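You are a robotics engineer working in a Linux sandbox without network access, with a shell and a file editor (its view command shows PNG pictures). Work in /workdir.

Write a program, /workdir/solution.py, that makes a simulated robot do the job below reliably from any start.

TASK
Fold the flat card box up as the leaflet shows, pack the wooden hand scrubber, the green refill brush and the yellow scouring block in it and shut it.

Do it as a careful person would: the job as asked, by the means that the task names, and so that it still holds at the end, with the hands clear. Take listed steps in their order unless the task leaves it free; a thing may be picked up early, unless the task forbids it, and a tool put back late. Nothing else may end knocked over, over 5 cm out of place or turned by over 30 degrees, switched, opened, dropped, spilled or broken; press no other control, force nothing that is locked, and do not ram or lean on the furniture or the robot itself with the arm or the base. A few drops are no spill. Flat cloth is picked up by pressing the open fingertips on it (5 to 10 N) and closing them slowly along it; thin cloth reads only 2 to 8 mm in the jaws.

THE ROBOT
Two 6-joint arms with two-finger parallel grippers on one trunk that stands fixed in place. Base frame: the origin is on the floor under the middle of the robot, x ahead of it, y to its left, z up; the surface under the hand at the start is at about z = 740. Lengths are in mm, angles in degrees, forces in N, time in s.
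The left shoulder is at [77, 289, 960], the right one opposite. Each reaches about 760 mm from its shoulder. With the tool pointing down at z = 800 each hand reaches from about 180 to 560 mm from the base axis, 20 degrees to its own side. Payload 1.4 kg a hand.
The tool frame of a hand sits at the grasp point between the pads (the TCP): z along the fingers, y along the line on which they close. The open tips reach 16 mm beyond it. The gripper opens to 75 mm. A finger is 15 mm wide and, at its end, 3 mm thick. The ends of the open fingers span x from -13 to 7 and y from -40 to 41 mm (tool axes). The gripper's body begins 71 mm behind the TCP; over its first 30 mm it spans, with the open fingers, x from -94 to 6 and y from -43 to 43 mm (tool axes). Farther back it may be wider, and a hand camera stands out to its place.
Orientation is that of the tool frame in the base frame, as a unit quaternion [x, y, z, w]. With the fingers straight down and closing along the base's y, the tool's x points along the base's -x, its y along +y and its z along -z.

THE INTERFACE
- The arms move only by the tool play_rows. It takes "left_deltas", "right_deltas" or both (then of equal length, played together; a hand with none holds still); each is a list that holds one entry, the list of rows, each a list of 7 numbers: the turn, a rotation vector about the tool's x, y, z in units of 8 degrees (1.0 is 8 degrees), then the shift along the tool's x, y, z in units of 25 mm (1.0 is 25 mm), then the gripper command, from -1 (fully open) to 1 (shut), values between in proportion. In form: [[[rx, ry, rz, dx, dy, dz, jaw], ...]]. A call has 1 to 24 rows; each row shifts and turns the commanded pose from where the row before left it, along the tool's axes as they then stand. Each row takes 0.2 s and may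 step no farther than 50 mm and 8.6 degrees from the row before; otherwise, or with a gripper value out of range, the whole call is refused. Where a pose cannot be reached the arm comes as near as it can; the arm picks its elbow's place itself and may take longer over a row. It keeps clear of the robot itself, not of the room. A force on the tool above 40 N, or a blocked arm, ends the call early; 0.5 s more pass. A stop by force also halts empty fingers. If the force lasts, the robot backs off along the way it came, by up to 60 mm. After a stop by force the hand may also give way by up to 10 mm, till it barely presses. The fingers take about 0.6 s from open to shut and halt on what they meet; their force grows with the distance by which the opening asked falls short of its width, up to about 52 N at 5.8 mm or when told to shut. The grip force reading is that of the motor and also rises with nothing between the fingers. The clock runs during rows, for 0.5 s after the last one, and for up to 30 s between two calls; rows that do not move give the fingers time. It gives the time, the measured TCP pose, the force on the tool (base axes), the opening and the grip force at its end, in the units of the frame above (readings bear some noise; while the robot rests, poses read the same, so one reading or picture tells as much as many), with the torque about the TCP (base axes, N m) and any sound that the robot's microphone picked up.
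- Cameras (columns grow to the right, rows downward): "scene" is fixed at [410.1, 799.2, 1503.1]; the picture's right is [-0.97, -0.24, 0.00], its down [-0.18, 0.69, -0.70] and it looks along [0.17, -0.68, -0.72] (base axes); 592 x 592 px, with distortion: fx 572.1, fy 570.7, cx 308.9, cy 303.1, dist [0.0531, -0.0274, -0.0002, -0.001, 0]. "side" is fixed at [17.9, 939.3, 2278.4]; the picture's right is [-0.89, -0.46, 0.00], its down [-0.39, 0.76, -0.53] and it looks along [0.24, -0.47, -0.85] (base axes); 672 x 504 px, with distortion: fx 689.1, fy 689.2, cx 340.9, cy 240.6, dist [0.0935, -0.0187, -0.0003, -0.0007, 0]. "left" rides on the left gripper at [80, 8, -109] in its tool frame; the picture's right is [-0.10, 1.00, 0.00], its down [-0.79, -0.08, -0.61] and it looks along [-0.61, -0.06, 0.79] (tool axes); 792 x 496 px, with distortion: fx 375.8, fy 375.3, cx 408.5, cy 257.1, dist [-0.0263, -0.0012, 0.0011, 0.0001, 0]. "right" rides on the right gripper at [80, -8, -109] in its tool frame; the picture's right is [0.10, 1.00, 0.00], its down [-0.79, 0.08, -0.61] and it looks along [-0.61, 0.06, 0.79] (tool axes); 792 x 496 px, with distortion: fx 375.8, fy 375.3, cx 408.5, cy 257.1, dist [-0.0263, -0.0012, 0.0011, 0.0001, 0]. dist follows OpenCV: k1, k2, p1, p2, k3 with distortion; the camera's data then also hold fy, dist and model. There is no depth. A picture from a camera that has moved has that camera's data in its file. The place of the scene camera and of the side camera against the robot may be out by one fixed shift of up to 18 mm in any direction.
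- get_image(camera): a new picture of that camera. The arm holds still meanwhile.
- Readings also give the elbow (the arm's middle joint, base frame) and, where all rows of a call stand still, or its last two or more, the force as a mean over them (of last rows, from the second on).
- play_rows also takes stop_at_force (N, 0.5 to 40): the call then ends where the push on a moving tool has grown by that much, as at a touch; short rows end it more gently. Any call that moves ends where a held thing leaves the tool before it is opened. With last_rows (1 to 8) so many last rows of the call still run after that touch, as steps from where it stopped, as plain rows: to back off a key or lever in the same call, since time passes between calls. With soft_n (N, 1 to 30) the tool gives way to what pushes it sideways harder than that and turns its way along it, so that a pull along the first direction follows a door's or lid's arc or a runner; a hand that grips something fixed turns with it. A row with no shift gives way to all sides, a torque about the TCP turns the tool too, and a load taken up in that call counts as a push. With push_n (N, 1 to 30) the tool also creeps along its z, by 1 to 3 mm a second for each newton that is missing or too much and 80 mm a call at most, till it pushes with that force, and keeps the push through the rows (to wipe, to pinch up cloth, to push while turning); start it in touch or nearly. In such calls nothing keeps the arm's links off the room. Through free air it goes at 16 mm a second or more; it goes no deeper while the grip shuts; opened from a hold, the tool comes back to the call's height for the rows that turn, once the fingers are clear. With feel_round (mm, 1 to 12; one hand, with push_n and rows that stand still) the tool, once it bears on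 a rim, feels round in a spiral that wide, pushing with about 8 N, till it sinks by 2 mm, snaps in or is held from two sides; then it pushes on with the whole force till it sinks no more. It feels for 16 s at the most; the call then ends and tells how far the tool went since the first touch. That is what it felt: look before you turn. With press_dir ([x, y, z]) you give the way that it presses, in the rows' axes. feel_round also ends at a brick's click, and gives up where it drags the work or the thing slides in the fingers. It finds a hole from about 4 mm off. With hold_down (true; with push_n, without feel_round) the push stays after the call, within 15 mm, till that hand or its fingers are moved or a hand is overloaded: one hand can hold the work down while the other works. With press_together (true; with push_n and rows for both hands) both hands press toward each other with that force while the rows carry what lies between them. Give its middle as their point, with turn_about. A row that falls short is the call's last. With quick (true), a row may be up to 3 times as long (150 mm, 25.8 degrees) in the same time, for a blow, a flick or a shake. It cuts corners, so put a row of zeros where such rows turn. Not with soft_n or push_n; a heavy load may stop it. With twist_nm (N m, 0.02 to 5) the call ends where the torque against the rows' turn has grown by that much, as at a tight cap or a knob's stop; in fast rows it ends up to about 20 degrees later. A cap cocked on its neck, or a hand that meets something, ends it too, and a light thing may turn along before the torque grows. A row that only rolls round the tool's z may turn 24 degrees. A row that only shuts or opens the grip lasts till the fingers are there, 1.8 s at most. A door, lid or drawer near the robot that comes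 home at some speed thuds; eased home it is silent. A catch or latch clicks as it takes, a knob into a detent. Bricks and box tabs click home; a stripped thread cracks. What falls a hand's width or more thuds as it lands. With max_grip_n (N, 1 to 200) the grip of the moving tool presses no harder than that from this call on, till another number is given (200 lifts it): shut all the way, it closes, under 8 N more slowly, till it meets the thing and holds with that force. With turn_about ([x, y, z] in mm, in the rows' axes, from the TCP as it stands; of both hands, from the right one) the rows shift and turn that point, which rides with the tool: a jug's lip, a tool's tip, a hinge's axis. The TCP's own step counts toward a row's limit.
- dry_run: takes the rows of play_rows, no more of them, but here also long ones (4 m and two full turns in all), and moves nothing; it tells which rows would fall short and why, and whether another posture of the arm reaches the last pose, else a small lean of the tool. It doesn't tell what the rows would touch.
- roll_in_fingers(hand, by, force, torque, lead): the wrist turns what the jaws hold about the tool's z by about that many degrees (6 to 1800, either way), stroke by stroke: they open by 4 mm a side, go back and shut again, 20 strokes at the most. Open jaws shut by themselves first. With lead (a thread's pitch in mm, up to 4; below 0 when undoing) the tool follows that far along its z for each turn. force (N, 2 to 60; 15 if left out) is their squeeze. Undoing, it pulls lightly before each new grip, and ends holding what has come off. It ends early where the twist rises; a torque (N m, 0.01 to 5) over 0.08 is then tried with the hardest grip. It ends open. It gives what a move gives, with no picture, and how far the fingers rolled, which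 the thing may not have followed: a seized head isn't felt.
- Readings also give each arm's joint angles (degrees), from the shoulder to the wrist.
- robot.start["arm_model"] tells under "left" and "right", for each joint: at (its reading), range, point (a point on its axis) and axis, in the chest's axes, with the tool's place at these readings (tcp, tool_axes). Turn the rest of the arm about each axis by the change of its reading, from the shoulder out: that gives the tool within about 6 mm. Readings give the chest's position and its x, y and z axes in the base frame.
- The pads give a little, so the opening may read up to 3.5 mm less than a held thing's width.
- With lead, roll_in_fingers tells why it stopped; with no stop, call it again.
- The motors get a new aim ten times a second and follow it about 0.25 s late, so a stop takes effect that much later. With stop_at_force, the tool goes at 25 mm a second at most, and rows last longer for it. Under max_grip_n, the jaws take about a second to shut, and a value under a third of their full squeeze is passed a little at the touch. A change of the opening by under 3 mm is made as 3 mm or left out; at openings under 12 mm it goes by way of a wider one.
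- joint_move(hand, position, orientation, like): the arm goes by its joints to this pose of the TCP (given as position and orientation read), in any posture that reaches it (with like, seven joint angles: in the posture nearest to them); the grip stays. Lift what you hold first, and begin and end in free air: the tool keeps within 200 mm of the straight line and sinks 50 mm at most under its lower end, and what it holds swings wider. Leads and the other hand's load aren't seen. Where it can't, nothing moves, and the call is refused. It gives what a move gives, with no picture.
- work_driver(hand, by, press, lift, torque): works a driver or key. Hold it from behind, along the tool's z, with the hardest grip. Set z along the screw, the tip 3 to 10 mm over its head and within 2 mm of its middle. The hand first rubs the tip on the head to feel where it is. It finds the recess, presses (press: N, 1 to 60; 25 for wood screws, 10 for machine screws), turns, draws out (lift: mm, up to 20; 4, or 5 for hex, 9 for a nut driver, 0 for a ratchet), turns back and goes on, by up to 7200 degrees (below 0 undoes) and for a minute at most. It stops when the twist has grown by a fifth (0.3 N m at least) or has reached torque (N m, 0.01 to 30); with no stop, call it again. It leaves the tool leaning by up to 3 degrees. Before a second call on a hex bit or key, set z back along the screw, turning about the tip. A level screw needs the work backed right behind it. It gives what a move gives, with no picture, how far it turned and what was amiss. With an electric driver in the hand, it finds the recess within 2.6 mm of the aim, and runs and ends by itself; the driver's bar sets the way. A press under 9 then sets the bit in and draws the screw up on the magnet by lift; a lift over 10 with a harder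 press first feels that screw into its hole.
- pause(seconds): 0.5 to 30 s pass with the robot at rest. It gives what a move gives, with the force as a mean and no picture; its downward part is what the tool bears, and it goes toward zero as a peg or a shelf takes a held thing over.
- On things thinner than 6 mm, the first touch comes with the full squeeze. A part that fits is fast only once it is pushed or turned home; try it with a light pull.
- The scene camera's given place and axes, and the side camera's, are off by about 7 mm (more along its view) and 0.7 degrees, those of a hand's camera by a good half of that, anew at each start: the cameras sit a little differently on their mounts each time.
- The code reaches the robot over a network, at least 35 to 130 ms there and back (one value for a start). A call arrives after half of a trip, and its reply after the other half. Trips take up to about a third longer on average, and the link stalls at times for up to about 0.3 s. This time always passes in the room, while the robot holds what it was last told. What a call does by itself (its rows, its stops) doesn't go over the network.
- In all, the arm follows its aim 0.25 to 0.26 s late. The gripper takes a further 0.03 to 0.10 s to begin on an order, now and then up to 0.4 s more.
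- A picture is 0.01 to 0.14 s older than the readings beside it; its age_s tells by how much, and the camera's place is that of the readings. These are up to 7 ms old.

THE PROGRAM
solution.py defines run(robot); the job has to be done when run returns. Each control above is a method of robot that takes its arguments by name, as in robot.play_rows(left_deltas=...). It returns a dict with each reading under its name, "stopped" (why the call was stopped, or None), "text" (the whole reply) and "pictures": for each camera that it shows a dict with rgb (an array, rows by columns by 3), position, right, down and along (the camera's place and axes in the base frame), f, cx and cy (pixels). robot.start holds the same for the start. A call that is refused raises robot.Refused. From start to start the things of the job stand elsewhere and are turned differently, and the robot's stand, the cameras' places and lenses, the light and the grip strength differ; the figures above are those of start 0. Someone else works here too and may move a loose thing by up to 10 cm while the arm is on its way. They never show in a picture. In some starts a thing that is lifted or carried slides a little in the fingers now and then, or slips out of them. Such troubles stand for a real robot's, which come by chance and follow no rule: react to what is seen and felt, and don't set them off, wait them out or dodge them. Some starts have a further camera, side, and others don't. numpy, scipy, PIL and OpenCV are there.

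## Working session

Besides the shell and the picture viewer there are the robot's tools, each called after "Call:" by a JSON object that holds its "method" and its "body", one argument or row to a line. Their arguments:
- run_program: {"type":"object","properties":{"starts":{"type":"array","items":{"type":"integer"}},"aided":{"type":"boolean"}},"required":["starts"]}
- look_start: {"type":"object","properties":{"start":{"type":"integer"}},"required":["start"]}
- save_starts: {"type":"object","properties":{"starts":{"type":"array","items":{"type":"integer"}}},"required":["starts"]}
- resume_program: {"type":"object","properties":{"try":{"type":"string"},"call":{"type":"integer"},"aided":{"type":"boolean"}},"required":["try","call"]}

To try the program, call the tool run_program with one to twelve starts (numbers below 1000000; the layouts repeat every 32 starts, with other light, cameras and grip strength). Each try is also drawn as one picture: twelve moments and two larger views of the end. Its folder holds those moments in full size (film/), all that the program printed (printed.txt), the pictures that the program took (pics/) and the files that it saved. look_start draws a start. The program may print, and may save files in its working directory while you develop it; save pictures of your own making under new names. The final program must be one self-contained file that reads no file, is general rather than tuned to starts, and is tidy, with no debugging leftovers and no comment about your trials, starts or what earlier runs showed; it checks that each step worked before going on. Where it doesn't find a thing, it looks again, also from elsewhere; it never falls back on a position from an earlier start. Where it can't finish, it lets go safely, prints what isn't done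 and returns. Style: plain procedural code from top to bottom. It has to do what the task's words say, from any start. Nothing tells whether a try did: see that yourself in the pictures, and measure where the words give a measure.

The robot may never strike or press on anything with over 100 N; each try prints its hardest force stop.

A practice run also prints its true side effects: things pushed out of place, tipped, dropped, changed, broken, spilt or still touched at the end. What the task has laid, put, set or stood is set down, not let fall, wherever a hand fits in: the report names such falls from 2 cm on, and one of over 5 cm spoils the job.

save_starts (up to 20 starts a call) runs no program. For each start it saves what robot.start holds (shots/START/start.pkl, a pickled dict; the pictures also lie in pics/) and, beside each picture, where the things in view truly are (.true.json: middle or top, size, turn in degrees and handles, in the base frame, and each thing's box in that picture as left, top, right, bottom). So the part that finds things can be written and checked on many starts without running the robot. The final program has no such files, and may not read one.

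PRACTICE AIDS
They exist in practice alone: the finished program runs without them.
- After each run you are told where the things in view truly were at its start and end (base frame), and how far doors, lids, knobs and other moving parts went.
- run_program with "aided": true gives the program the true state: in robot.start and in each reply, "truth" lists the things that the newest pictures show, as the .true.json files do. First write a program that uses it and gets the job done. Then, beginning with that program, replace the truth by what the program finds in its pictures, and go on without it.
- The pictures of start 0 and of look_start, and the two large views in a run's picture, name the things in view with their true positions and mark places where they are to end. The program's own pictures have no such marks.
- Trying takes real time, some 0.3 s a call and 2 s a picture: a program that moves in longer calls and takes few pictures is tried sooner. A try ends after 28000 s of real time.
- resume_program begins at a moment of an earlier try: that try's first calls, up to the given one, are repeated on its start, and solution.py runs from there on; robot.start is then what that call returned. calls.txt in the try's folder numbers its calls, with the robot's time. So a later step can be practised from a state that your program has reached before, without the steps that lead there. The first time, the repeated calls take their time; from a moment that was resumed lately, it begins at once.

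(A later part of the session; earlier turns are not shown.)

```bash
cd /workdir && grep -n -E "^==|PRINT|CHECKPOINT|carry|route|spot|glance at|edge|shove|drag" runs/071_start347/log.txt | cut -c1-190
```

```text
17:spot yellow scouring block 0 0
18:spot yellow scouring block 0.97 [ 378.6 -279.8]
19:spot green refill brush 0.93 [ 382.5 -195.8]
20:spot wooden hand scrubber 0.96 [ 392.  -113.2]
21:edge 140.0
22:CHECKPOINT 0 114.8 real 148 cpu 20 ['225652', '204872']
25:  drag left [131.7   0.   -0. ] [  -0.1   39.7 -107.5] -0.0
28:== left side 151 left [ 8.4 -0.6  0.8  1.4 26.3 -0.6] -0.87
41:  route [455.9 197.6  -7.4] [385 140 -95] [-40.    0.6  -4.2] [35. 20. 22. 20. 30. 25. 25. 27. 20. 20. 15. 15.]
42:  carry left left side [30.  -0.1  0.2  0.5] 4 -0.0
46:== right side 151 right [  6.2   0.7  -0.6 -11.6  30.2   0.3] -0.83
57:CHECKPOINT 1 409.6 real 577 cpu 34 ['225652', '205740']
58:== left front ear 160 left [ -0.3  29.6  93.5 -28.7 -20.7 -24.5] -0.81
64:== left back ear 160 left [ -0.1  31.   36.5   7.9  -6.3 -17.3] -0.4
73:  route [386.5 139.2 -96.2] [365  80 -95] [-14.5   5.7   0.3] [20. 22. 23. 24. 29. 27. 25. 25. 25. 25. 27. 23.]
74:  carry left right side [30.  -0.2 -0.1 -0.5] 4 -0.0
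78:== right back ear 160 right [ 11.8 -29.8 -56.1  -4.7   3.2 116.9] -1.82
91:  route [363.   81.5 -95.2] [385 200 -87] [-1.7 -2.6 -0.5] [20. 20. 20. 25. 25. 25. 20. 20. 20. 17. 20. 15.]
92:  carry left left side [30.  -0.1  0.2  0.5] 2 -0.0
96:== right front ear 160 right [ 23.3 -44.9 154.6 -29.8 -11.1 -68.8] -0.81
102:CHECKPOINT 2 748.2 real 1051 cpu 67 ['225652', '205764']
103:== right side 0 left right side [30.  -0.2 -0.1 -0.5] -0.0
107:CHECKPOINT 3 785.3 real 1098 cpu 68 ['225652', '205768']
113:  route [382.6 196.7 -87. ] [380 180 -16] [-10.1  -2.8   6.7] [20. 20. 27. 40. 55. 52. 34. 20. 20. 20. 25. 30.]
114:  carry left right side [30.  -0.2 -0.1 -0.5] 4 -0.0
118:== front wall 0 right [ 6.  -2.7  0.5  2. ] 10 -1.06
152:CHECKPOINT 4 1011.9 real 1509 cpu 85 ['225652', '205788']
153:== back wall 0 left left side [ 30.  -20.2  29.5   0.4] -0.24
159:  route [374.3 174.7 -15.2] [ 290  130 -100] [ 0.5 -1.  -0.7] [63. 56. 50. 47. 44. 44. 44. 46. 49. 53. 47. 22.]
160:  carry left left side [30.  -0.5 14.8  0.5] 4 -0.02
164:== left lid wing 167 left [   7.8   -1.3    0.4 -209.5   35.6   -4.3] -0.8
175:== right lid wing 167 right [ 14.3  10.2  -0.7 217.2  39.2  -0.5] -0.71
187:== right lid wing 167 right [ 12.5  11.3  -0.2 209.6  36.6  -1.7] -0.67
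200:== right lid wing 167 right [ 12.4  12.4  -0.9 216.2  37.    1.7] -0.76
215:  route [297.4 128.9 -98.6] [280  80 -84] [-0.4  0.4  1.9] [27. 31. 33. 33. 35. 35. 35. 31. 31. 29. 27. 24.]
216:  carry left left side [30.   0.2 14.9  0.1] 2 -0.02
220:== right lid wing 167 right [ 10.7  12.5  -0.5 200.7  38.5   4.9] -0.79
231:== right lid wing 171 right [  7.6  -0.7  -1.  209.3  39.8   6.1] -0.3
237:CHECKPOINT 5 1665.7 real 2417 cpu 119 ['225652', '221296']
240:  route [286.1  80.7 -83. ] [390 110  -8] [ 0.7 -1.1  0.9] [26. 26. 27. 30. 33. 38. 43. 51. 59. 68. 79. 90.]
241:  carry left left side [30.   0.6  7.5  0.6] 4 -0.0
245:== base 0 left left side [30.  0. -0. -1.] -0.47
249:CHECKPOINT 6 1769.5 real 2540 cpu 132 ['225652', '221296']
250:== lid flap 0 left [18.  -0.1 26.7  0.1] -0.73
256:CHECKPOINT 7 1852.4 real 2653 cpu 136 ['225652', '221296']
257:spot yellow scouring block 0 0
258:spot yellow scouring block 0.56 [ 457.3 -174.5]
259:spot yellow scouring block 0.97 [ 453.6 -262.3]
260:== pack yellow scouring block right [-12.1  -0.6  65.9 -12.3  -0. ] -0.03
261:  glance at yellow scouring block 0.96 [2.4 0.1] 0.014158452090451112
268:spot green refill brush 0 0
269:spot green refill brush 0.5 [346.9 123.5]
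270:spot green refill brush 0.6 [ 457.2 -173.6]
271:spot green refill brush 0.93 [ 454.2 -180.5]
272:== pack green refill brush right [-23.8   0.3 -79.7  59.3   0.1] -0.1
273:  glance at green refill brush 0.94 [3.3 3.9] -65.84552248140152
280:spot wooden hand scrubber 0 0
281:spot wooden hand scrubber 0.61 [629.5 368.1]
282:spot wooden hand scrubber 0.53 [650.  380.3]
283:spot wooden hand scrubber 0.79 [422.7  16.6]
284:spot wooden hand scrubber 0.96 [469.3 -88. ]
285:== pack wooden hand scrubber right [-16.9   0.6 -40.8  44.9  -0. ] -0.05
286:  glance at wooden hand scrubber 0.92 [-0.  -5.2] -0.6411656109081437
293:CHECKPOINT 8 2018.1 real 2834 cpu 144 ['225652', '221296']
294:== lid 0 left [-8.7  0.4  1.2] [  0.    0.1   0.1 -29.8] -0.51
312:PRINT the lid does not go down
314:== lid 0 left [-0.   0.7  0.1] [ -0.1   0.1  -0.1 -30.1] -0.44
333:CHECKPOINT 9 2272.0 real 3234 cpu 154 ['225652', '221368']
```

```bash
cd /workdir; ls; ls dev; ls runs | tail -30; wc -l dev/*.py | tail -40
```

```text
__pycache__
dev
dev_bak_057
dev_bak_058
dev_bak_061
dev_bak_063
dev_bak_064
dev_bak_065
dev_bak_067
dev_bak_068
dev_bak_069
dev_bak_070
dev_bak_071
geo.py
ov.py
pics
runs
shots
solution.py
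solution_069.py
start0
a_geom.py
allmock.sh
astcheck.py
att.py
b.sh
b_move.py
c_model.py
ck.sh
cl.py
d_fold.py
draw.py
ds.py
e_pack.py
ed.py
f1.py
f2.py
f3.py
f4.py
f5.py
f_shut.py
final.py
fr.py
g_see.py
h_start.py
harness.py
head.txt
i_items.py
j_look.py
k_main.py
m17.py
m17b.py
m17c.py
m2.py
m3.py
maps.py
mk.sh
mk0.py
mksum.py
mock.py
mock2.py
off.py
old
parts.txt
pk.py
pr.py
pr.sh
realviews.py
sh.py
sheet.py
sub.py
t1.py
t10.py
t11.py
t12.py
t13.py
t14.py
t15.py
t16.py
t17.py
t2.py
t3.py
t4.py
t5.py
t6.py
t7.py
t8.py
t9.py
vlib.py
vs.py
x1.py
x2.py
x3.py
x4.py
y1.py
y2.py
y3.py
y4.py
y5.py
y6.py
z1.py
z2.py
z3.py
syn_start10
syn_start11
syn_start12
syn_start13
syn_start14
syn_start15
syn_start16
syn_start17
syn_start18
syn_start19
syn_start2
syn_start20
syn_start21
syn_start22
syn_start23
syn_start24
syn_start25
syn_start26
syn_start27
syn_start28
syn_start29
syn_start3
syn_start30
syn_start31
syn_start4
syn_start5
syn_start6
syn_start7
syn_start8
syn_start9
    10 dev/off.py
    27 dev/pk.py
    11 dev/pr.py
    15 dev/realviews.py
     6 dev/sh.py
    14 dev/sheet.py
     8 dev/sub.py
    12 dev/t1.py
     9 dev/t10.py
     7 dev/t11.py
     8 dev/t12.py
     4 dev/t13.py
     9 dev/t14.py
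     6 dev/t15.py
    12 dev/t16.py
    13 dev/t17.py
    15 dev/t2.py
    11 dev/t3.py
    19 dev/t4.py
     9 dev/t5.py
     6 dev/t6.py
    16 dev/t7.py
    16 dev/t8.py
    12 dev/t9.py
    28 dev/vlib.py
    11 dev/vs.py
    16 dev/x1.py
    18 dev/x2.py
    13 dev/x3.py
    13 dev/x4.py
     7 dev/y1.py
     5 dev/y2.py
    11 dev/y3.py
     8 dev/y4.py
    14 dev/y5.py
    13 dev/y6.py
    12 dev/z1.py
    11 dev/z2.py
     9 dev/z3.py
  3287 total
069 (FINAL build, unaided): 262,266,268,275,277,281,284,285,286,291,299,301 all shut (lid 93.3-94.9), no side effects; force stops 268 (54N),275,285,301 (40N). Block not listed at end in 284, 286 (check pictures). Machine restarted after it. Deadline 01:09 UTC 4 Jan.
click fires at WT~80/IW~100 and we stop there; an extra strip round (grip 14, 22N) gives +3deg margin. 284/286 films: tray empty, box hidden by parked left arm
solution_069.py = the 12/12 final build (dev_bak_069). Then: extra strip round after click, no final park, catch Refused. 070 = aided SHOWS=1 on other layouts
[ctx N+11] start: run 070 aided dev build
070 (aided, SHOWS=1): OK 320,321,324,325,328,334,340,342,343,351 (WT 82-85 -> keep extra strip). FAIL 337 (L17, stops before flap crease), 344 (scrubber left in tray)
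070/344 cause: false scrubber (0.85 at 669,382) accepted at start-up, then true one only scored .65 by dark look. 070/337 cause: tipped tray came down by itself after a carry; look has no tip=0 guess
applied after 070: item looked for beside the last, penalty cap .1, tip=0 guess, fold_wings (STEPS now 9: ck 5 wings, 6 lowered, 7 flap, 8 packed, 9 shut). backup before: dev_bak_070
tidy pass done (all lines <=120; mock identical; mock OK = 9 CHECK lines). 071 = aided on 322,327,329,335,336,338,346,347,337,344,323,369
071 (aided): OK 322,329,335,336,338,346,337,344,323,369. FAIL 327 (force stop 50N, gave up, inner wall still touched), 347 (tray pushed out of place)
```

```bash
cd /workdir; cat dev/b_move.py
```

```text
# ---------------------------------------------------------------- moving

def read_pose(h):
    T = shift(S['reply'][h + '_position'])
    T[:3, :3] = Rotation.from_quat(S['reply'][h + '_orientation']).as_matrix()
    return T


def listen(reply):
    S['clicks'] += str(reply.get('heard')).count('click')


def read(reply):
    """Takes in a reply; the pose reading refines the rounded joint angles."""
    S['reply'] = reply
    listen(reply)
    for h in HANDS:
        q = np.delete(reply[h + '_joint angles'], 2)
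        T, T0 = read_pose(h), fk(h, q)
        miss = np.r_[(T - T0)[:3, 3], np.radians(turn_of(T @ inv(T0)))]
        weight = np.repeat([10, 1000], 3)
        A = np.vstack([np.radians(jacobian(h, q, np.zeros(3))) * weight[:, None], np.eye(6) * 30])
        S[h]['q'] = q + np.linalg.lstsq(A, np.r_[miss * weight, np.zeros(6)], rcond=None)[0]


def relax(h):
    """Commands the pose in which the arm stands, as after a stop its last command is unknown. An elbow that has
    gone past straight is bent back."""
    hand, reply = S[h], S['reply']
    hand['command'], hand['load'] = hand['q'].copy() if hand['q'][2] > 14 else ik(h, read_pose(h)), np.zeros(6)
    try:
        read(S['robot'].joint_move(hand=h, position=list(reply[h + '_position']),
                                   orientation=list(reply[h + '_orientation']),
                                   like=list(np.insert(hand['command'], 2, 0))))
    except S['robot'].Refused:
        debug('REFUSED')
        read(S['robot'].pause(seconds=.5))


def send(h, commands, gaps=None, retries=6, **options):
    """Plays joint commands, one a row (more where the step is long), with the openings in mm. A stop ends the
    push of both arms, so it is taken up again: by this arm only if that was not what held it up."""
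    hand, rows, path = S[h], [], [S[h]['command']]
    for i, q in enumerate(commands):
        q = np.clip(q, LIMITS[:, 0] + [1, 1, -6, 1, 1, 1], LIMITS[:, 1] - 1)
        step = inv(fk(h, path[-1])) @ fk(h, q)
        n = int(max(norm(step[:3, 3]) / 42, norm(turn_of(step)) / 7.5)) + 1
        path += list(np.linspace(path[-1], q, n + 1)[1:])
        if gaps is not None:
            hand['gap'] = float(gaps[min(i, len(gaps) - 1)])
        T = fk(h, path[-n - 1:])
        for step in inv(T[:-1]) @ T[1:]:
            rows.append(np.r_[turn_of(step) / 8, step[:3, 3] / 25, 1 - hand['gap'] / 37.5].tolist())
    for i in range(0, len(rows), 24):
        hand['command'] = path[min(i + 24, len(rows))]
        read(S['robot'].play_rows(**{h + '_deltas': [rows[i:i + 24]]}, **options))
        debug_reply()
        stopped, text = S['reply']['stopped'] or '', S['reply']['text']
        if stopped or 'out of reach' in text:
            if stopped:
                harmless = 'held thing' in stopped or OTHER[h] + ' hand' in stopped
            else:
                harmless = 'from this posture' in text
            before = [(arm, S[arm]['command'], S[arm]['load']) for arm in (OTHER[h], h)]
            for arm, _, _ in before:
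                relax(arm)
            for arm, wanted, load in before:
                share = .8 if arm + ' hand): the force' in stopped else 1
                if retries and (harmless or arm != h):
                    send(arm, [wanted - (1 - share) * load] * 2, retries=retries - 1)
                    S[arm]['load'] = share * load
            if not (harmless and retries):
                raise Setback(f'the {h} arm was held up')


def load_for(h, q, force, point=TIP):
    """The joints' deflection with which a point of the tool pushes with this force."""
    return (np.asarray(force, float)[..., None] * jacobian(h, q, point)[..., :3, :]).sum(-2) / STIFFNESS


def follow(h, path, gaps=None, load=0., tail=2):
    """Runs through joint positions, with the lag of friction and of a load added in advance."""
    hand, commands = S[h], []
    if not hand['load'].any() and np.abs(hand['command'] - hand['q']).max() > 5:
        debug('  RESYNC', h, hand['command'] - hand['q'])
        relax(h)
    last = hand['q'] - FLEX * hand['load']
    drag = np.clip((hand['command'] - hand['q'] - hand['load']) / FRICTION, -1, 1)
    loads = np.broadcast_to(load, np.shape(path))
    for q, load in zip(path, loads):
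        drag = np.clip(drag + (q - last) / .15 + (load - hand['load']) / FRICTION, -1, 1)
        commands.append(q + FRICTION * drag + (1 + FLEX) * load)
        last, hand['load'] = q, load
    send(h, commands + commands[-1:] * tail, gaps)


def settle(h, q):
    """Takes out what is left of the lag, in free air."""
    hand = S[h]
    for _ in range(4):
        if norm(apply(fk(h, q), TIP) - apply(fk(h, hand['q']), TIP)) < 1.2:
            break
        miss, lag = q - hand['q'], hand['command'] - hand['q']
        command = np.where(lag * np.sign(miss) > .75 * FRICTION, hand['command'] + .9 * miss,
                           q + .85 * FRICTION * np.sign(miss))
        send(h, [np.where(np.abs(miss) < .08, hand['command'], command)] * 2)


def line(h, T, step=15):
    A = true_pose(h)
    swing = np.abs(joints(h, T) - joints(h, A))
    n = int(max(norm((T - A)[:3, 3]) / step, norm(turn_of(inv(A) @ T)) / 6, *swing[:4] / 3)) + 1
    return joints(h, between(A, T, np.arange(1, n + 1) / n))


def go(h, T, step=15, gap=None, force=(0, 0, 0), point=TIP, exact=False):
    """Moves along a straight line; a force builds up on the way, an earlier one fades."""
    path = line(h, T, step)
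    load = np.linspace(S[h]['load'], load_for(h, path[-1], force, point), len(path) + 1)[1:]
    follow(h, path, None if gap is None else [gap], load)
    if exact:
        settle(h, path[-1])


def slack(h, q):
    """The force at the fingertips that each joint's friction stands for."""
    return np.linalg.pinv(np.swapaxes(jacobian(h, q, TIP), -1, -2))[..., :3, :] * STIFFNESS * FRICTION


def split_load(h, q, load, point):
    """A load as a force at this point of the tool, and what that leaves over."""
    force = np.linalg.lstsq(load_for(h, q, np.eye(3), point).T, load, rcond=None)[0]
    return force, np.clip(load - load_for(h, q, force, point), -2, 2)


def lag(h, q, point):
    """How far a point of the tool is from where these joint angles would put it."""
    miss = apply(fk(h, q), point) - apply(fk(h, S[h]['q'] - FLEX * S[h]['load']), point)
    if norm(miss) > 30:
        raise Setback(f'the {h} hand is far off its path')
    return miss


def push(h, poses, ways, force, gaps=None, most=12., point=TIP, beside=(0, 0, 0)):
    """Moves through poses while pushing along these ways, and with a set force beside that. Gives the force that the
    lag at the end calls for."""
    path = joints(h, poses)
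    loads, steady = load_for(h, path, ways, point), load_for(h, path, beside, point)
    follow(h, path, gaps, force * loads + steady, tail=1)
    give = ways[-1] @ jacobian(h, path[-1], point)[:3] @ np.radians(loads[-1])
    force = np.clip(force + .8 * lag(h, path[-1], point) @ ways[-1] / give, 0, most)
    follow(h, path[-1:], None, force * loads[-1] + steady[-1], tail=1)
    return force


def servo(h, poses, gaps=None, most=12., down=99., gain=.8, point=TIP):
    """Moves through poses against a load, which is learnt from the lag and kept under most (N), downward
    under down."""
    path = joints(h, poses)
    force, rest = split_load(h, S[h]['q'], S[h]['load'], point)
    follow(h, path, gaps, load_for(h, path, force, point) + rest, tail=1)
    lag(h, path[-1], point)
    force, rest = split_load(h, path[-1], (1 + gain * FLEX) * S[h]['load'] + gain * (path[-1] - S[h]['q']), point)
    force[2] = max(force[2], -down)
    follow(h, path[-1:], None, load_for(h, path[-1], force * min(1, most / (norm(force) + 1e-6)), point) + rest, tail=1)
    debug(' [%.0fN %.1f]' % (norm(force), opening(h)), end='')


def set_gap(h, gap, grip=200):
    send(h, [S[h]['command']] * 5, [gap], max_grip_n=grip)


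def opening(h):
    return S['reply'][h + '_finger_gap']
```

```bash
cd /workdir; cp solution_069.py solution.py; cat dev/c_model.py; cat dev/k_main.py
```

```text
# ---------------------------------------------------------------- the box
# The blank's frame has its origin under the middle of the base, y toward the lid and z up. A panel has a parent,
# the direction in which it leaves its crease, the crease's distance and an outline. A state of the box gives its
# place (x, y, yaw), how far it is tipped onto its back and each panel's angle; the values may be arrays.

CARD = 3.
PLACE = ('x', 'y', 'yaw')
UP = np.array([0, 0, 1.])


def mirrored(half):
    return half + [(-x, y) for x, y in half[::-1]]


PANELS = {
    'base': (None, (0, 0), 0, mirrored([(96.5, -76.6), (96.5, 76.4)])),
    'front wall': ('base', (0, -1), 76.6, mirrored([(97, -129.8), (97, -76.6)])),
    'wall top': ('front wall', (0, -1), 129.8, mirrored([(94.5, -136.6), (94.5, -129.8)])),
    'inner wall': ('wall top', (0, -1), 136.6, mirrored([(93, -187.3), (94.3, -136.6)])),
    'back wall': ('base', (0, 1), 76.4, mirrored([(97, 76.4), (97, 129.3)])),
    'lid': ('back wall', (0, 1), 129.3, mirrored([(92, 129.3), (92, 272.2)])),
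    'lid flap': ('lid', (0, 1), 272.2, mirrored([(88, 272.2), (77, 317)])),
}
for hand_name in HANDS:
    sx = -SIDE[hand_name]
    for part, parent, way, crease, outline in (
            ('side', 'base', (sx, 0), 96.5, [(96.5, -74), (150, -74), (150, 74), (96.5, 74)]),
            ('front ear', hand_name + ' side', (0, -1), 73.2,
             [(100, -132), (139.5, -132), (148, -112.5), (148, -73.2), (100, -73.2)]),
            ('back ear', hand_name + ' side', (0, 1), 73.2,
             [(100, 73.2), (148, 73.2), (148, 112.5), (139.5, 132), (100, 132)]),
            ('lid wing', 'lid', (sx, 0), 92,
             [(92, 132), (103, 137), (115, 147), (126, 160), (133, 172), (137, 185), (137, 248), (92, 265)])):
        PANELS[hand_name + ' ' + part] = (parent, way, crease, [(sx * x, y) for x, y in outline[::sx]])

SIDES, EARS, WINGS = ([name for name in PANELS if name.endswith(kind)] for kind in ('side', 'ear', 'wing'))

# On the flat blank: x out along the panel, y along its crease, z up.
CREASES = {name: rz(atand(dy, dx)) @ shift([distance, 0, CARD / 2])
           for name, (_, (dx, dy), distance, _) in PANELS.items()}


def state(changes):
    return {**S['box'], **changes}


def stages(changes, at):
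    """The states at these places along a chain of changes; place 0 is the present state."""
    chain = [S['box']]
    for change in changes:
        chain.append({**chain[-1], **change})
    return {key: np.interp(at, np.arange(len(chain)), [box[key] for box in chain]) for key in S['box']}


def blank_pose(box=None):
    box = box or S['box']
    return shift(vec(box['x'], box['y'], TABLE)) @ rz(box['yaw'])


def folded(name, angle):
    return CREASES[name] @ ry(-np.asarray(angle, float)) @ inv(CREASES[name])


def panel_poses(box=None):
    """For each panel, what carries it from the flat blank to its place in the robot's frame."""
    box = box or S['box']
    poses = {'base': blank_pose(box) @ folded('back wall', -box['tip'])}
    for name, (parent, *_) in PANELS.items():
        if parent:
            poses[name] = poses[parent] @ folded(name, box[name])
    return poses


def plane(name, box=None):
    """The crease frame of a panel, turned with the panel."""
    return panel_poses(box)[name] @ CREASES[name]


def hinge(name):
    """The crease frame of a panel as it would be with the panel unfolded."""
    return plane(name, state({name: 0}))


def face(name, box, radius, along=0., off=0.):
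    """The point at a distance off from the outer face of a panel."""
    return (plane(name, box) @ shift(vec(radius, along, -CARD / 2 - np.asarray(off, float))))[..., :3, 3]


def lying():
    return [name for name, T in panel_poses().items() if T[2, 2] > .99 and T[2, 3] < TABLE + 15]


# ---------------------------------------------------------------- clearance (the arm as a set of balls)

FINGER_SECTIONS = [(15.5, -4.2, 6.8, 2.4), (-13, -26, 8.6, 7), (-29, -38.5, 9, 12), (-47, -62, 10, 19),
                   (-64, -94, 10, 27)]  # z, least x, most x, thickness
GRID = vec(*np.mgrid[100:1001:5, -600:751:5], TABLE)  # places on the table
TIP_BALLS = 18  # the first balls are those of the fingers' ends


def finger_section(z):
    sections = np.array(FINGER_SECTIONS[::-1])
    return [np.interp(z, sections[:, 0], sections[:, i]) for i in (1, 2, 3)]


def tool_balls(h):
    """Rows of middle, radius and the way in which the ball moves as the jaws open."""
    balls = []
    for z, n in ((12, 3), (0, 3), (-13, 3), (-28, 3), (-45, 4), (-63, 5)):
        x0, x1, thick = finger_section(z)
        r = thick / 2 + .5
        balls += [(x, s * thick / 2, z, r, s) for x in np.linspace(x0 + r, x1 - r, n) for s in (1, -1)]
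    balls += [(x, y, -87, 18, 0) for x in (-78, -44, -10) for y in (-27, 0, 27)]
    balls += [(-44, 0, z, 31, 0) for z in (-115, -145, -175)]
    balls += [(x, 0, -120, 8, 0) for x in (0, 20, 40, 60)] + [(87, 8 * SIDE[h], -117, 18, 0)]
    return np.array(balls)


TOOL_BALLS = {h: tool_balls(h) for h in HANDS}
LINK_BALLS = [(4, np.array([(64, 0, 0, 37)])), (3, np.array([(0, 0, 0, 44)])),
              (2, np.array([(0, 0, 0, 50)] + [(x, 0, 60, 38) for x in (40, 90, 140, 190)])),
              (1, np.array([(0, 0, z, 42) for z in (70, 135, 200)]))]


def arm_balls(h, q, gap):
    """Middles and radii."""
    F, tool = links(h, q + S[h]['cal'][:6]), TOOL_BALLS[h]
    middles = [apply(F[6], tool[:, :3] + vec(0, np.multiply.outer(gap, tool[:, 4]) / 2, 0))]
    middles += [apply(F[i], balls[:, :3]) for i, balls in LINK_BALLS]
    radii = np.concatenate([tool[:, 3]] + [balls[:, 3] for _, balls in LINK_BALLS])
    return np.concatenate(middles, -2) + S[h]['cal'][6:9], radii


def box_distance(points, box=None, skip=()):
    least = np.full(points.shape[:-1], 1e6)
    for name, T in panel_poses(box).items():
        if name not in skip:
            outline = np.array(PANELS[name][3])
            X = apply(inv(T), points)
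            X -= np.clip(X, np.r_[outline.min(0), 0], np.r_[outline.max(0), CARD])
            least = np.minimum(least, np.einsum('...i,...i', X, X))
    return np.sqrt(least)


def body_distance(points):
    """To the plate that carries the arms, and to the trunk below it."""
    plate = np.hypot(np.maximum(points[..., 0] - 196, 0), np.maximum(np.abs(points[..., 2] - 853) - 45, 0))
    return np.minimum(plate, np.hypot(np.maximum(norm(points[..., :2]) - 120, 0), np.maximum(points[..., 2] - 853, 0)))


def own_distance(h, middles, radii):
    """From the hand's camera to its own shoulder and upper arm."""
    camera = middles[..., len(TOOL_BALLS[h]) - 1, :]
    upper_arm = (norm(middles[..., -3:, :] - camera[..., None, :]) - radii[-3:]).min(-1)
    return np.minimum(upper_arm, norm(camera - shoulder(h) - [20, 0, 0]) - 60) - TOOL_BALLS[h][-1, 3]


def cell_of(points):
    return (points[..., :2] - GRID[0, 0, :2]) / 5


def room_distance(points):
    """To the robot's body and to what stands on the table."""
    i, j = np.moveaxis(np.clip(cell_of(points) + .5, 0, np.array(GRID.shape[:2]) - 1).astype(int), -1, 0)
    least = body_distance(points)
    for height, beside in S['clutter']:
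        least = np.minimum(least, np.hypot(beside[i, j], np.maximum(points[..., 2] - TABLE - height, 0)))
    return least


def arm_distance(points, balls):
    middles, radii = balls
    parts = np.array_split(points.reshape(-1, 3), points.size // 1000 + 1)
    return np.concatenate([(cdist(part, middles) - radii).min(1) for part in parts]).reshape(points.shape[:-1])


def other_arm(h):
    return arm_balls(OTHER[h], S[OTHER[h]]['q'], opening(OTHER[h]))


def clearance(h, q, gap, box=None, other=None, skip=(), tips=True):
    """Least distance of the arm from box, room and other arm. With tips False the fingers' ends may touch box and
    table, and with 'tray' among what to skip they may go in among the things there."""
    middles, radii = arm_balls(h, q, gap)
    near, room = np.minimum(box_distance(middles, box, skip), middles[..., 2] - TABLE), room_distance(middles)
    near[..., :0 if tips else TIP_BALLS] = room[..., :TIP_BALLS * ('tray' in skip)] = 1e3
    apart = arm_distance(middles, other) - 12 if other else 1e3
    return np.minimum((np.minimum(np.minimum(near, room), apart) - radii).min(-1), own_distance(h, middles, radii) + 10)


RIM = {name: np.array([(*X, 0) for a, b in zip(outline, np.roll(outline, 1, 0))
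                       for X in np.linspace(a, b, int(norm(b - a) / 40) + 1, endpoint=False)])
       for name, (*_, outline) in PANELS.items()}


def box_middle(box=None):
    """The centre of mass."""
    areas = {name: cv2.contourArea(np.float32(outline)) for name, (*_, outline) in PANELS.items()}
    return sum(areas[name] * apply(T, RIM[name].mean(0)) for name, T in panel_poses(box).items()) / sum(areas.values())


def box_room(box):
    """How far the box is from anything in the room, and from tipping over the table's edge."""
    rooms = [room_distance(apply(T, RIM[name])).min(-1) for name, T in panel_poses(box).items()]
    return np.min(rooms + [box_middle(box)[..., 0] - S['edge'] - 30], 0)


def search(score, low, high):
    """The best set of parameters within bounds, and its score; score takes many sets at once."""
    rng = np.random.default_rng(S['attempt'])
    low, high = np.array(low, float), np.array(high, float)
    X = rng.uniform(low, high, (400 * min(S['attempt'] + 1, 3), len(low)))
    for spread in (.2, .12, .08, .05, .03, .02):
        best = X[np.argsort(-score(X))[:8]]
        X = np.vstack([best, np.clip(np.repeat(best, 12, 0) + rng.normal(0, spread, (96, len(low))) * (high - low),
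                                     low, high)])
    scores = score(X)
    return X[scores.argmax()], scores.max()


def merit(q, clear, wanted=12):
    """0 where the joints and the clearance leave enough to spare, about -1 where they leave nothing."""
    return np.minimum(margin(q) / 10 - 1, 0) + np.minimum(clear / wanted - 1, 0)


def stand_off(h, T, distance):
    """The pose so far back along the fingers; at the edge of its reach the hand tilts about the fingertips."""
    def poses(P):
        return backed(T, distance) @ shift(TIP) @ turn(P) @ shift(-TIP)

    def spare(P):
        q = joints(h, poses(P))
        middles, radii = arm_balls(h, q, 0)
        return np.minimum(margin(q) - 4, 0) + np.minimum((body_distance(middles) - radii).min(-1), 0) / 3

    if spare(np.zeros(3)) == 0:
        return backed(T, distance)
    return poses(search(lambda P: spare(P) - norm(P) / 5, [-25] * 3, [25] * 3)[0])


def back_off(h, distance):
    go(h, stand_off(h, true_pose(h), distance))


PARKED = np.array([-30, 0, 95, 70, 90, 0.])


def travel(h, goal, gap=None):
    """Takes the arm through free air to these joint angles, by a detour where need be. The jaws move half way."""
    middles, radii = arm_balls(h, goal, 75)
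    if 'holds' not in S[OTHER[h]] and (arm_distance(middles, other_arm(h)) - radii).min() < 45:
        park(OTHER[h])
    start, other = S[h]['q'], other_arm(h)
    gaps = {opening(h), opening(h) if gap is None else gap}
    rng = np.random.default_rng(0)

    def clear(q):
        return np.min([clearance(h, q, g, other=other) for g in gaps], 0)

    t = np.linspace(0, 1, 25)[:, None]
    rise = min(norm(middles - arm_balls(h, start, 75)[0]).max() / 3, 150) * t[:, 0]
    wanted = np.minimum(np.minimum(clear(start) + rise, clear(goal) + rise[::-1]) - 2, 25)
    routes = [np.broadcast_to(start, (25, 6)) + t * (goal - start)]
    for size in (4, 8, 16, 30, 45):
        if (clear(routes[0]) >= wanted).all():
            break
        bends = rng.normal(0, size, (2, 60, 1, 6))
        tries = routes[0] + 6 * t * (1 - t) * (bends[0] * t + bends[1] * (1 - t))
        tries = np.concatenate([routes[0][None], np.clip(tries, LIMITS[:, 0] + 2, LIMITS[:, 1] - 2)])
        length = norm(np.diff(tries, axis=1)).sum(1)
        routes = tries[np.argsort(length / 100 - np.minimum(clear(tries) - wanted, 0).min(1))]
    debug_tight(h, clear(routes[0]), wanted)
    route = routes[0]
    along = np.r_[0, np.cumsum(np.abs(np.diff(route, axis=0)).max(1) + 1e-6)]
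    n = int(along[-1] / 5) + 3
    at = along[-1] * (.6 * np.arange(1, n + 1) / n + .4 * sind(90 * np.arange(1, n + 1) / n)**2)
    follow(h, vec(*[np.interp(at, along, joint) for joint in route.T]),
           None if gap is None else [S[h]['gap']] * (n // 2) + [gap])


def park(h):
    if np.abs(S[h]['q'] - PARKED).max() > 4:
        travel(h, PARKED)


# ---------------------------------------------------------------- the job

def withdraw():
    """Takes the load off both hands, frees the fingers and backs them off."""
    for h in sorted(HANDS, key=lambda h: 'holds' in S[h]):
        S[h].pop('holds', None)
        try:
            unload(h)
            if opening(h) > 1:
                set_gap(h, min(opening(h) + 20, 75))
            if apply(true_pose(h), TIP)[2] < TABLE + 110 or clearance(h, S[h]['q'], opening(h)) < 30:
                back_off(h, 70)
        except Setback as setback:
            print(setback)


def recover(setback, chance=0):
    """Gets the hands clear after a setback and finds the box again."""
    print(setback)
    withdraw()
    try:
        look(chance)
    except Setback as another:
        if chance == 3:
            raise
        recover(another, chance + 1)


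def work(names, plan, act, goal, homes, done):
    """Works on these creases till done(name, tries) holds for each, looking after every stroke. Where the arms
    can't do any of them as the box lies, or keep failing there, it is moved toward a home; a crease that springs back
    is bent farther."""
    tries, attempts, goals = dict.fromkeys(names, 0), dict.fromkeys(names, 0), dict.fromkeys(names, goal)

    def choose():
        plans = []
        for name in left:
            plans += [(*plan(h, name, goals[name]), name) for h in HANDS]
            if max(plans, key=first)[0] > GOOD:
                break
        return max(plans, key=first)

    for _ in range(2 * len(names) + 8):
        left = sorted((name for name in names if not done(name, tries[name])), key=attempts.get)
        if not left:
            return
        name, S['attempt'] = left[0], attempts[left[0]]
        try:
            value, *how, name = choose()
            stuck = attempts[name] in (3, 6)
            if value < GOOD or stuck:
                debug('  in place', name, round(value, 2))
                relocate(homes, lambda: choose()[0], None if stuck else value)
                value, *how, name = choose()
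            if value < poor():
                raise Setback(f'the {name} is out of reach')
            debug('==', name, goals[name], *[a for a in how if np.size(a) < 9], round(value, 2))
            S['attempt'] = attempts[name]
            act(name, goals[name], *how)
            tries[name] += 1
            S['doubted'] = 0
            look()
            if goal > 100 and S['box'][name] > 60:
                goals[name] = min(goals[name] + 6, 171)
        except Setback as setback:
            recover(setback)
        attempts[name] += 1
    if not all(done(name, tries[name]) for name in left):
        raise Setback(f'the {" and the ".join(left)} could not be folded')


def reaches(angle, leeway=4):
    """The test that a crease has got so far; one that springs back each time is let off a little."""
    return lambda name, tries: S['box'][name] > angle - leeway * min(max(tries - 1, 0), 3)


def fold_wings():
    """The wings are folded with the tray tipped onto its back wall; one that comes down too soon is tipped again."""
    for _ in range(3):
        work(['back wall'], plan_tipping, tip_tray, 0, TIP_HOME, is_tipped)
        work(WINGS, plan_side, fold_side, 167, WING_HOME, lambda *wing: is_down() or reaches(88, 1)(*wing))
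        if all(S['box'][name] > 85 for name in WINGS):
            return
    raise Setback('the tray does not stay tipped')


def pack_all():
    """Takes the things in turn, the handiest first. After a setback the box is looked for, and brought back if it has
    been moved."""
    attempts = dict.fromkeys(ITEMS, 0)

    def trouble(name):
        return attempts[name] - 3 * in_box(S[name]) + 1.5 * (best_grasp(name, S[name])[0] < GOOD)

    for _ in range(20):
        name = min(attempts, key=trouble)
        S['attempt'] = attempts[name]
        attempts[name] += 1
        try:
            if pack_next(name):
                del attempts[name]
        except Setback as setback:
            recover(setback)
            if max(plan_shut(h)[0] for h in HANDS) < GOOD:
                work(['lid'], plan_shut, lambda *_: None, 0, LID_HOME, lambda _, tries: tries)
        if not attempts:
            S['packed'] = True
            return
    raise Setback(f'the {" and the ".join(attempts)} could not be packed')


EAR_HOME, FRONT_HOME, TIP_HOME = [(405, 100, -95)], [(380, 100, 0)], [(390, 110, -35)]  # where both arms work best
WING_HOME, LID_HOME = [(290, 110, -100), (530, 220, 90)], [(390, 110, -8)]
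STEPS = [
    ('folding the sides up', lambda: work(SIDES, plan_side, fold_side, 151, EAR_HOME, reaches(78))),
    ('folding the ears in', lambda: work(EARS, plan_ear, fold_ear, 160, EAR_HOME, reaches(72))),
    ('setting the sides upright', lambda: work(SIDES, plan_upright, set_upright, 0, EAR_HOME, is_upright)),
    ('rolling the front wall', lambda: work(['front wall'], plan_front, fold_front, 0, FRONT_HOME, is_seated)),
    ('folding the back wall and the wings', fold_wings),
    ('laying the tray down', lambda: work(['base'], plan_lowering, lower_tray, 0, LID_HOME, is_down)),
    ('folding the flap in', lambda: work(['lid flap'], plan_flap, fold_flap, 0, LID_HOME, creased)),
    ('packing', pack_all),
    ('shutting the lid', lambda: work(['lid'], plan_shut, shut_lid, 0, LID_HOME, is_shut))]


def run(robot):
    done = 0
    try:
        start_up(robot)
        for _, step in STEPS:
            step()
            done += 1
    except (Setback, robot.Refused) as setback:
        print(f'{setback}. Not done:', ', '.join(name for name, _ in STEPS[done:]))
        withdraw()
```

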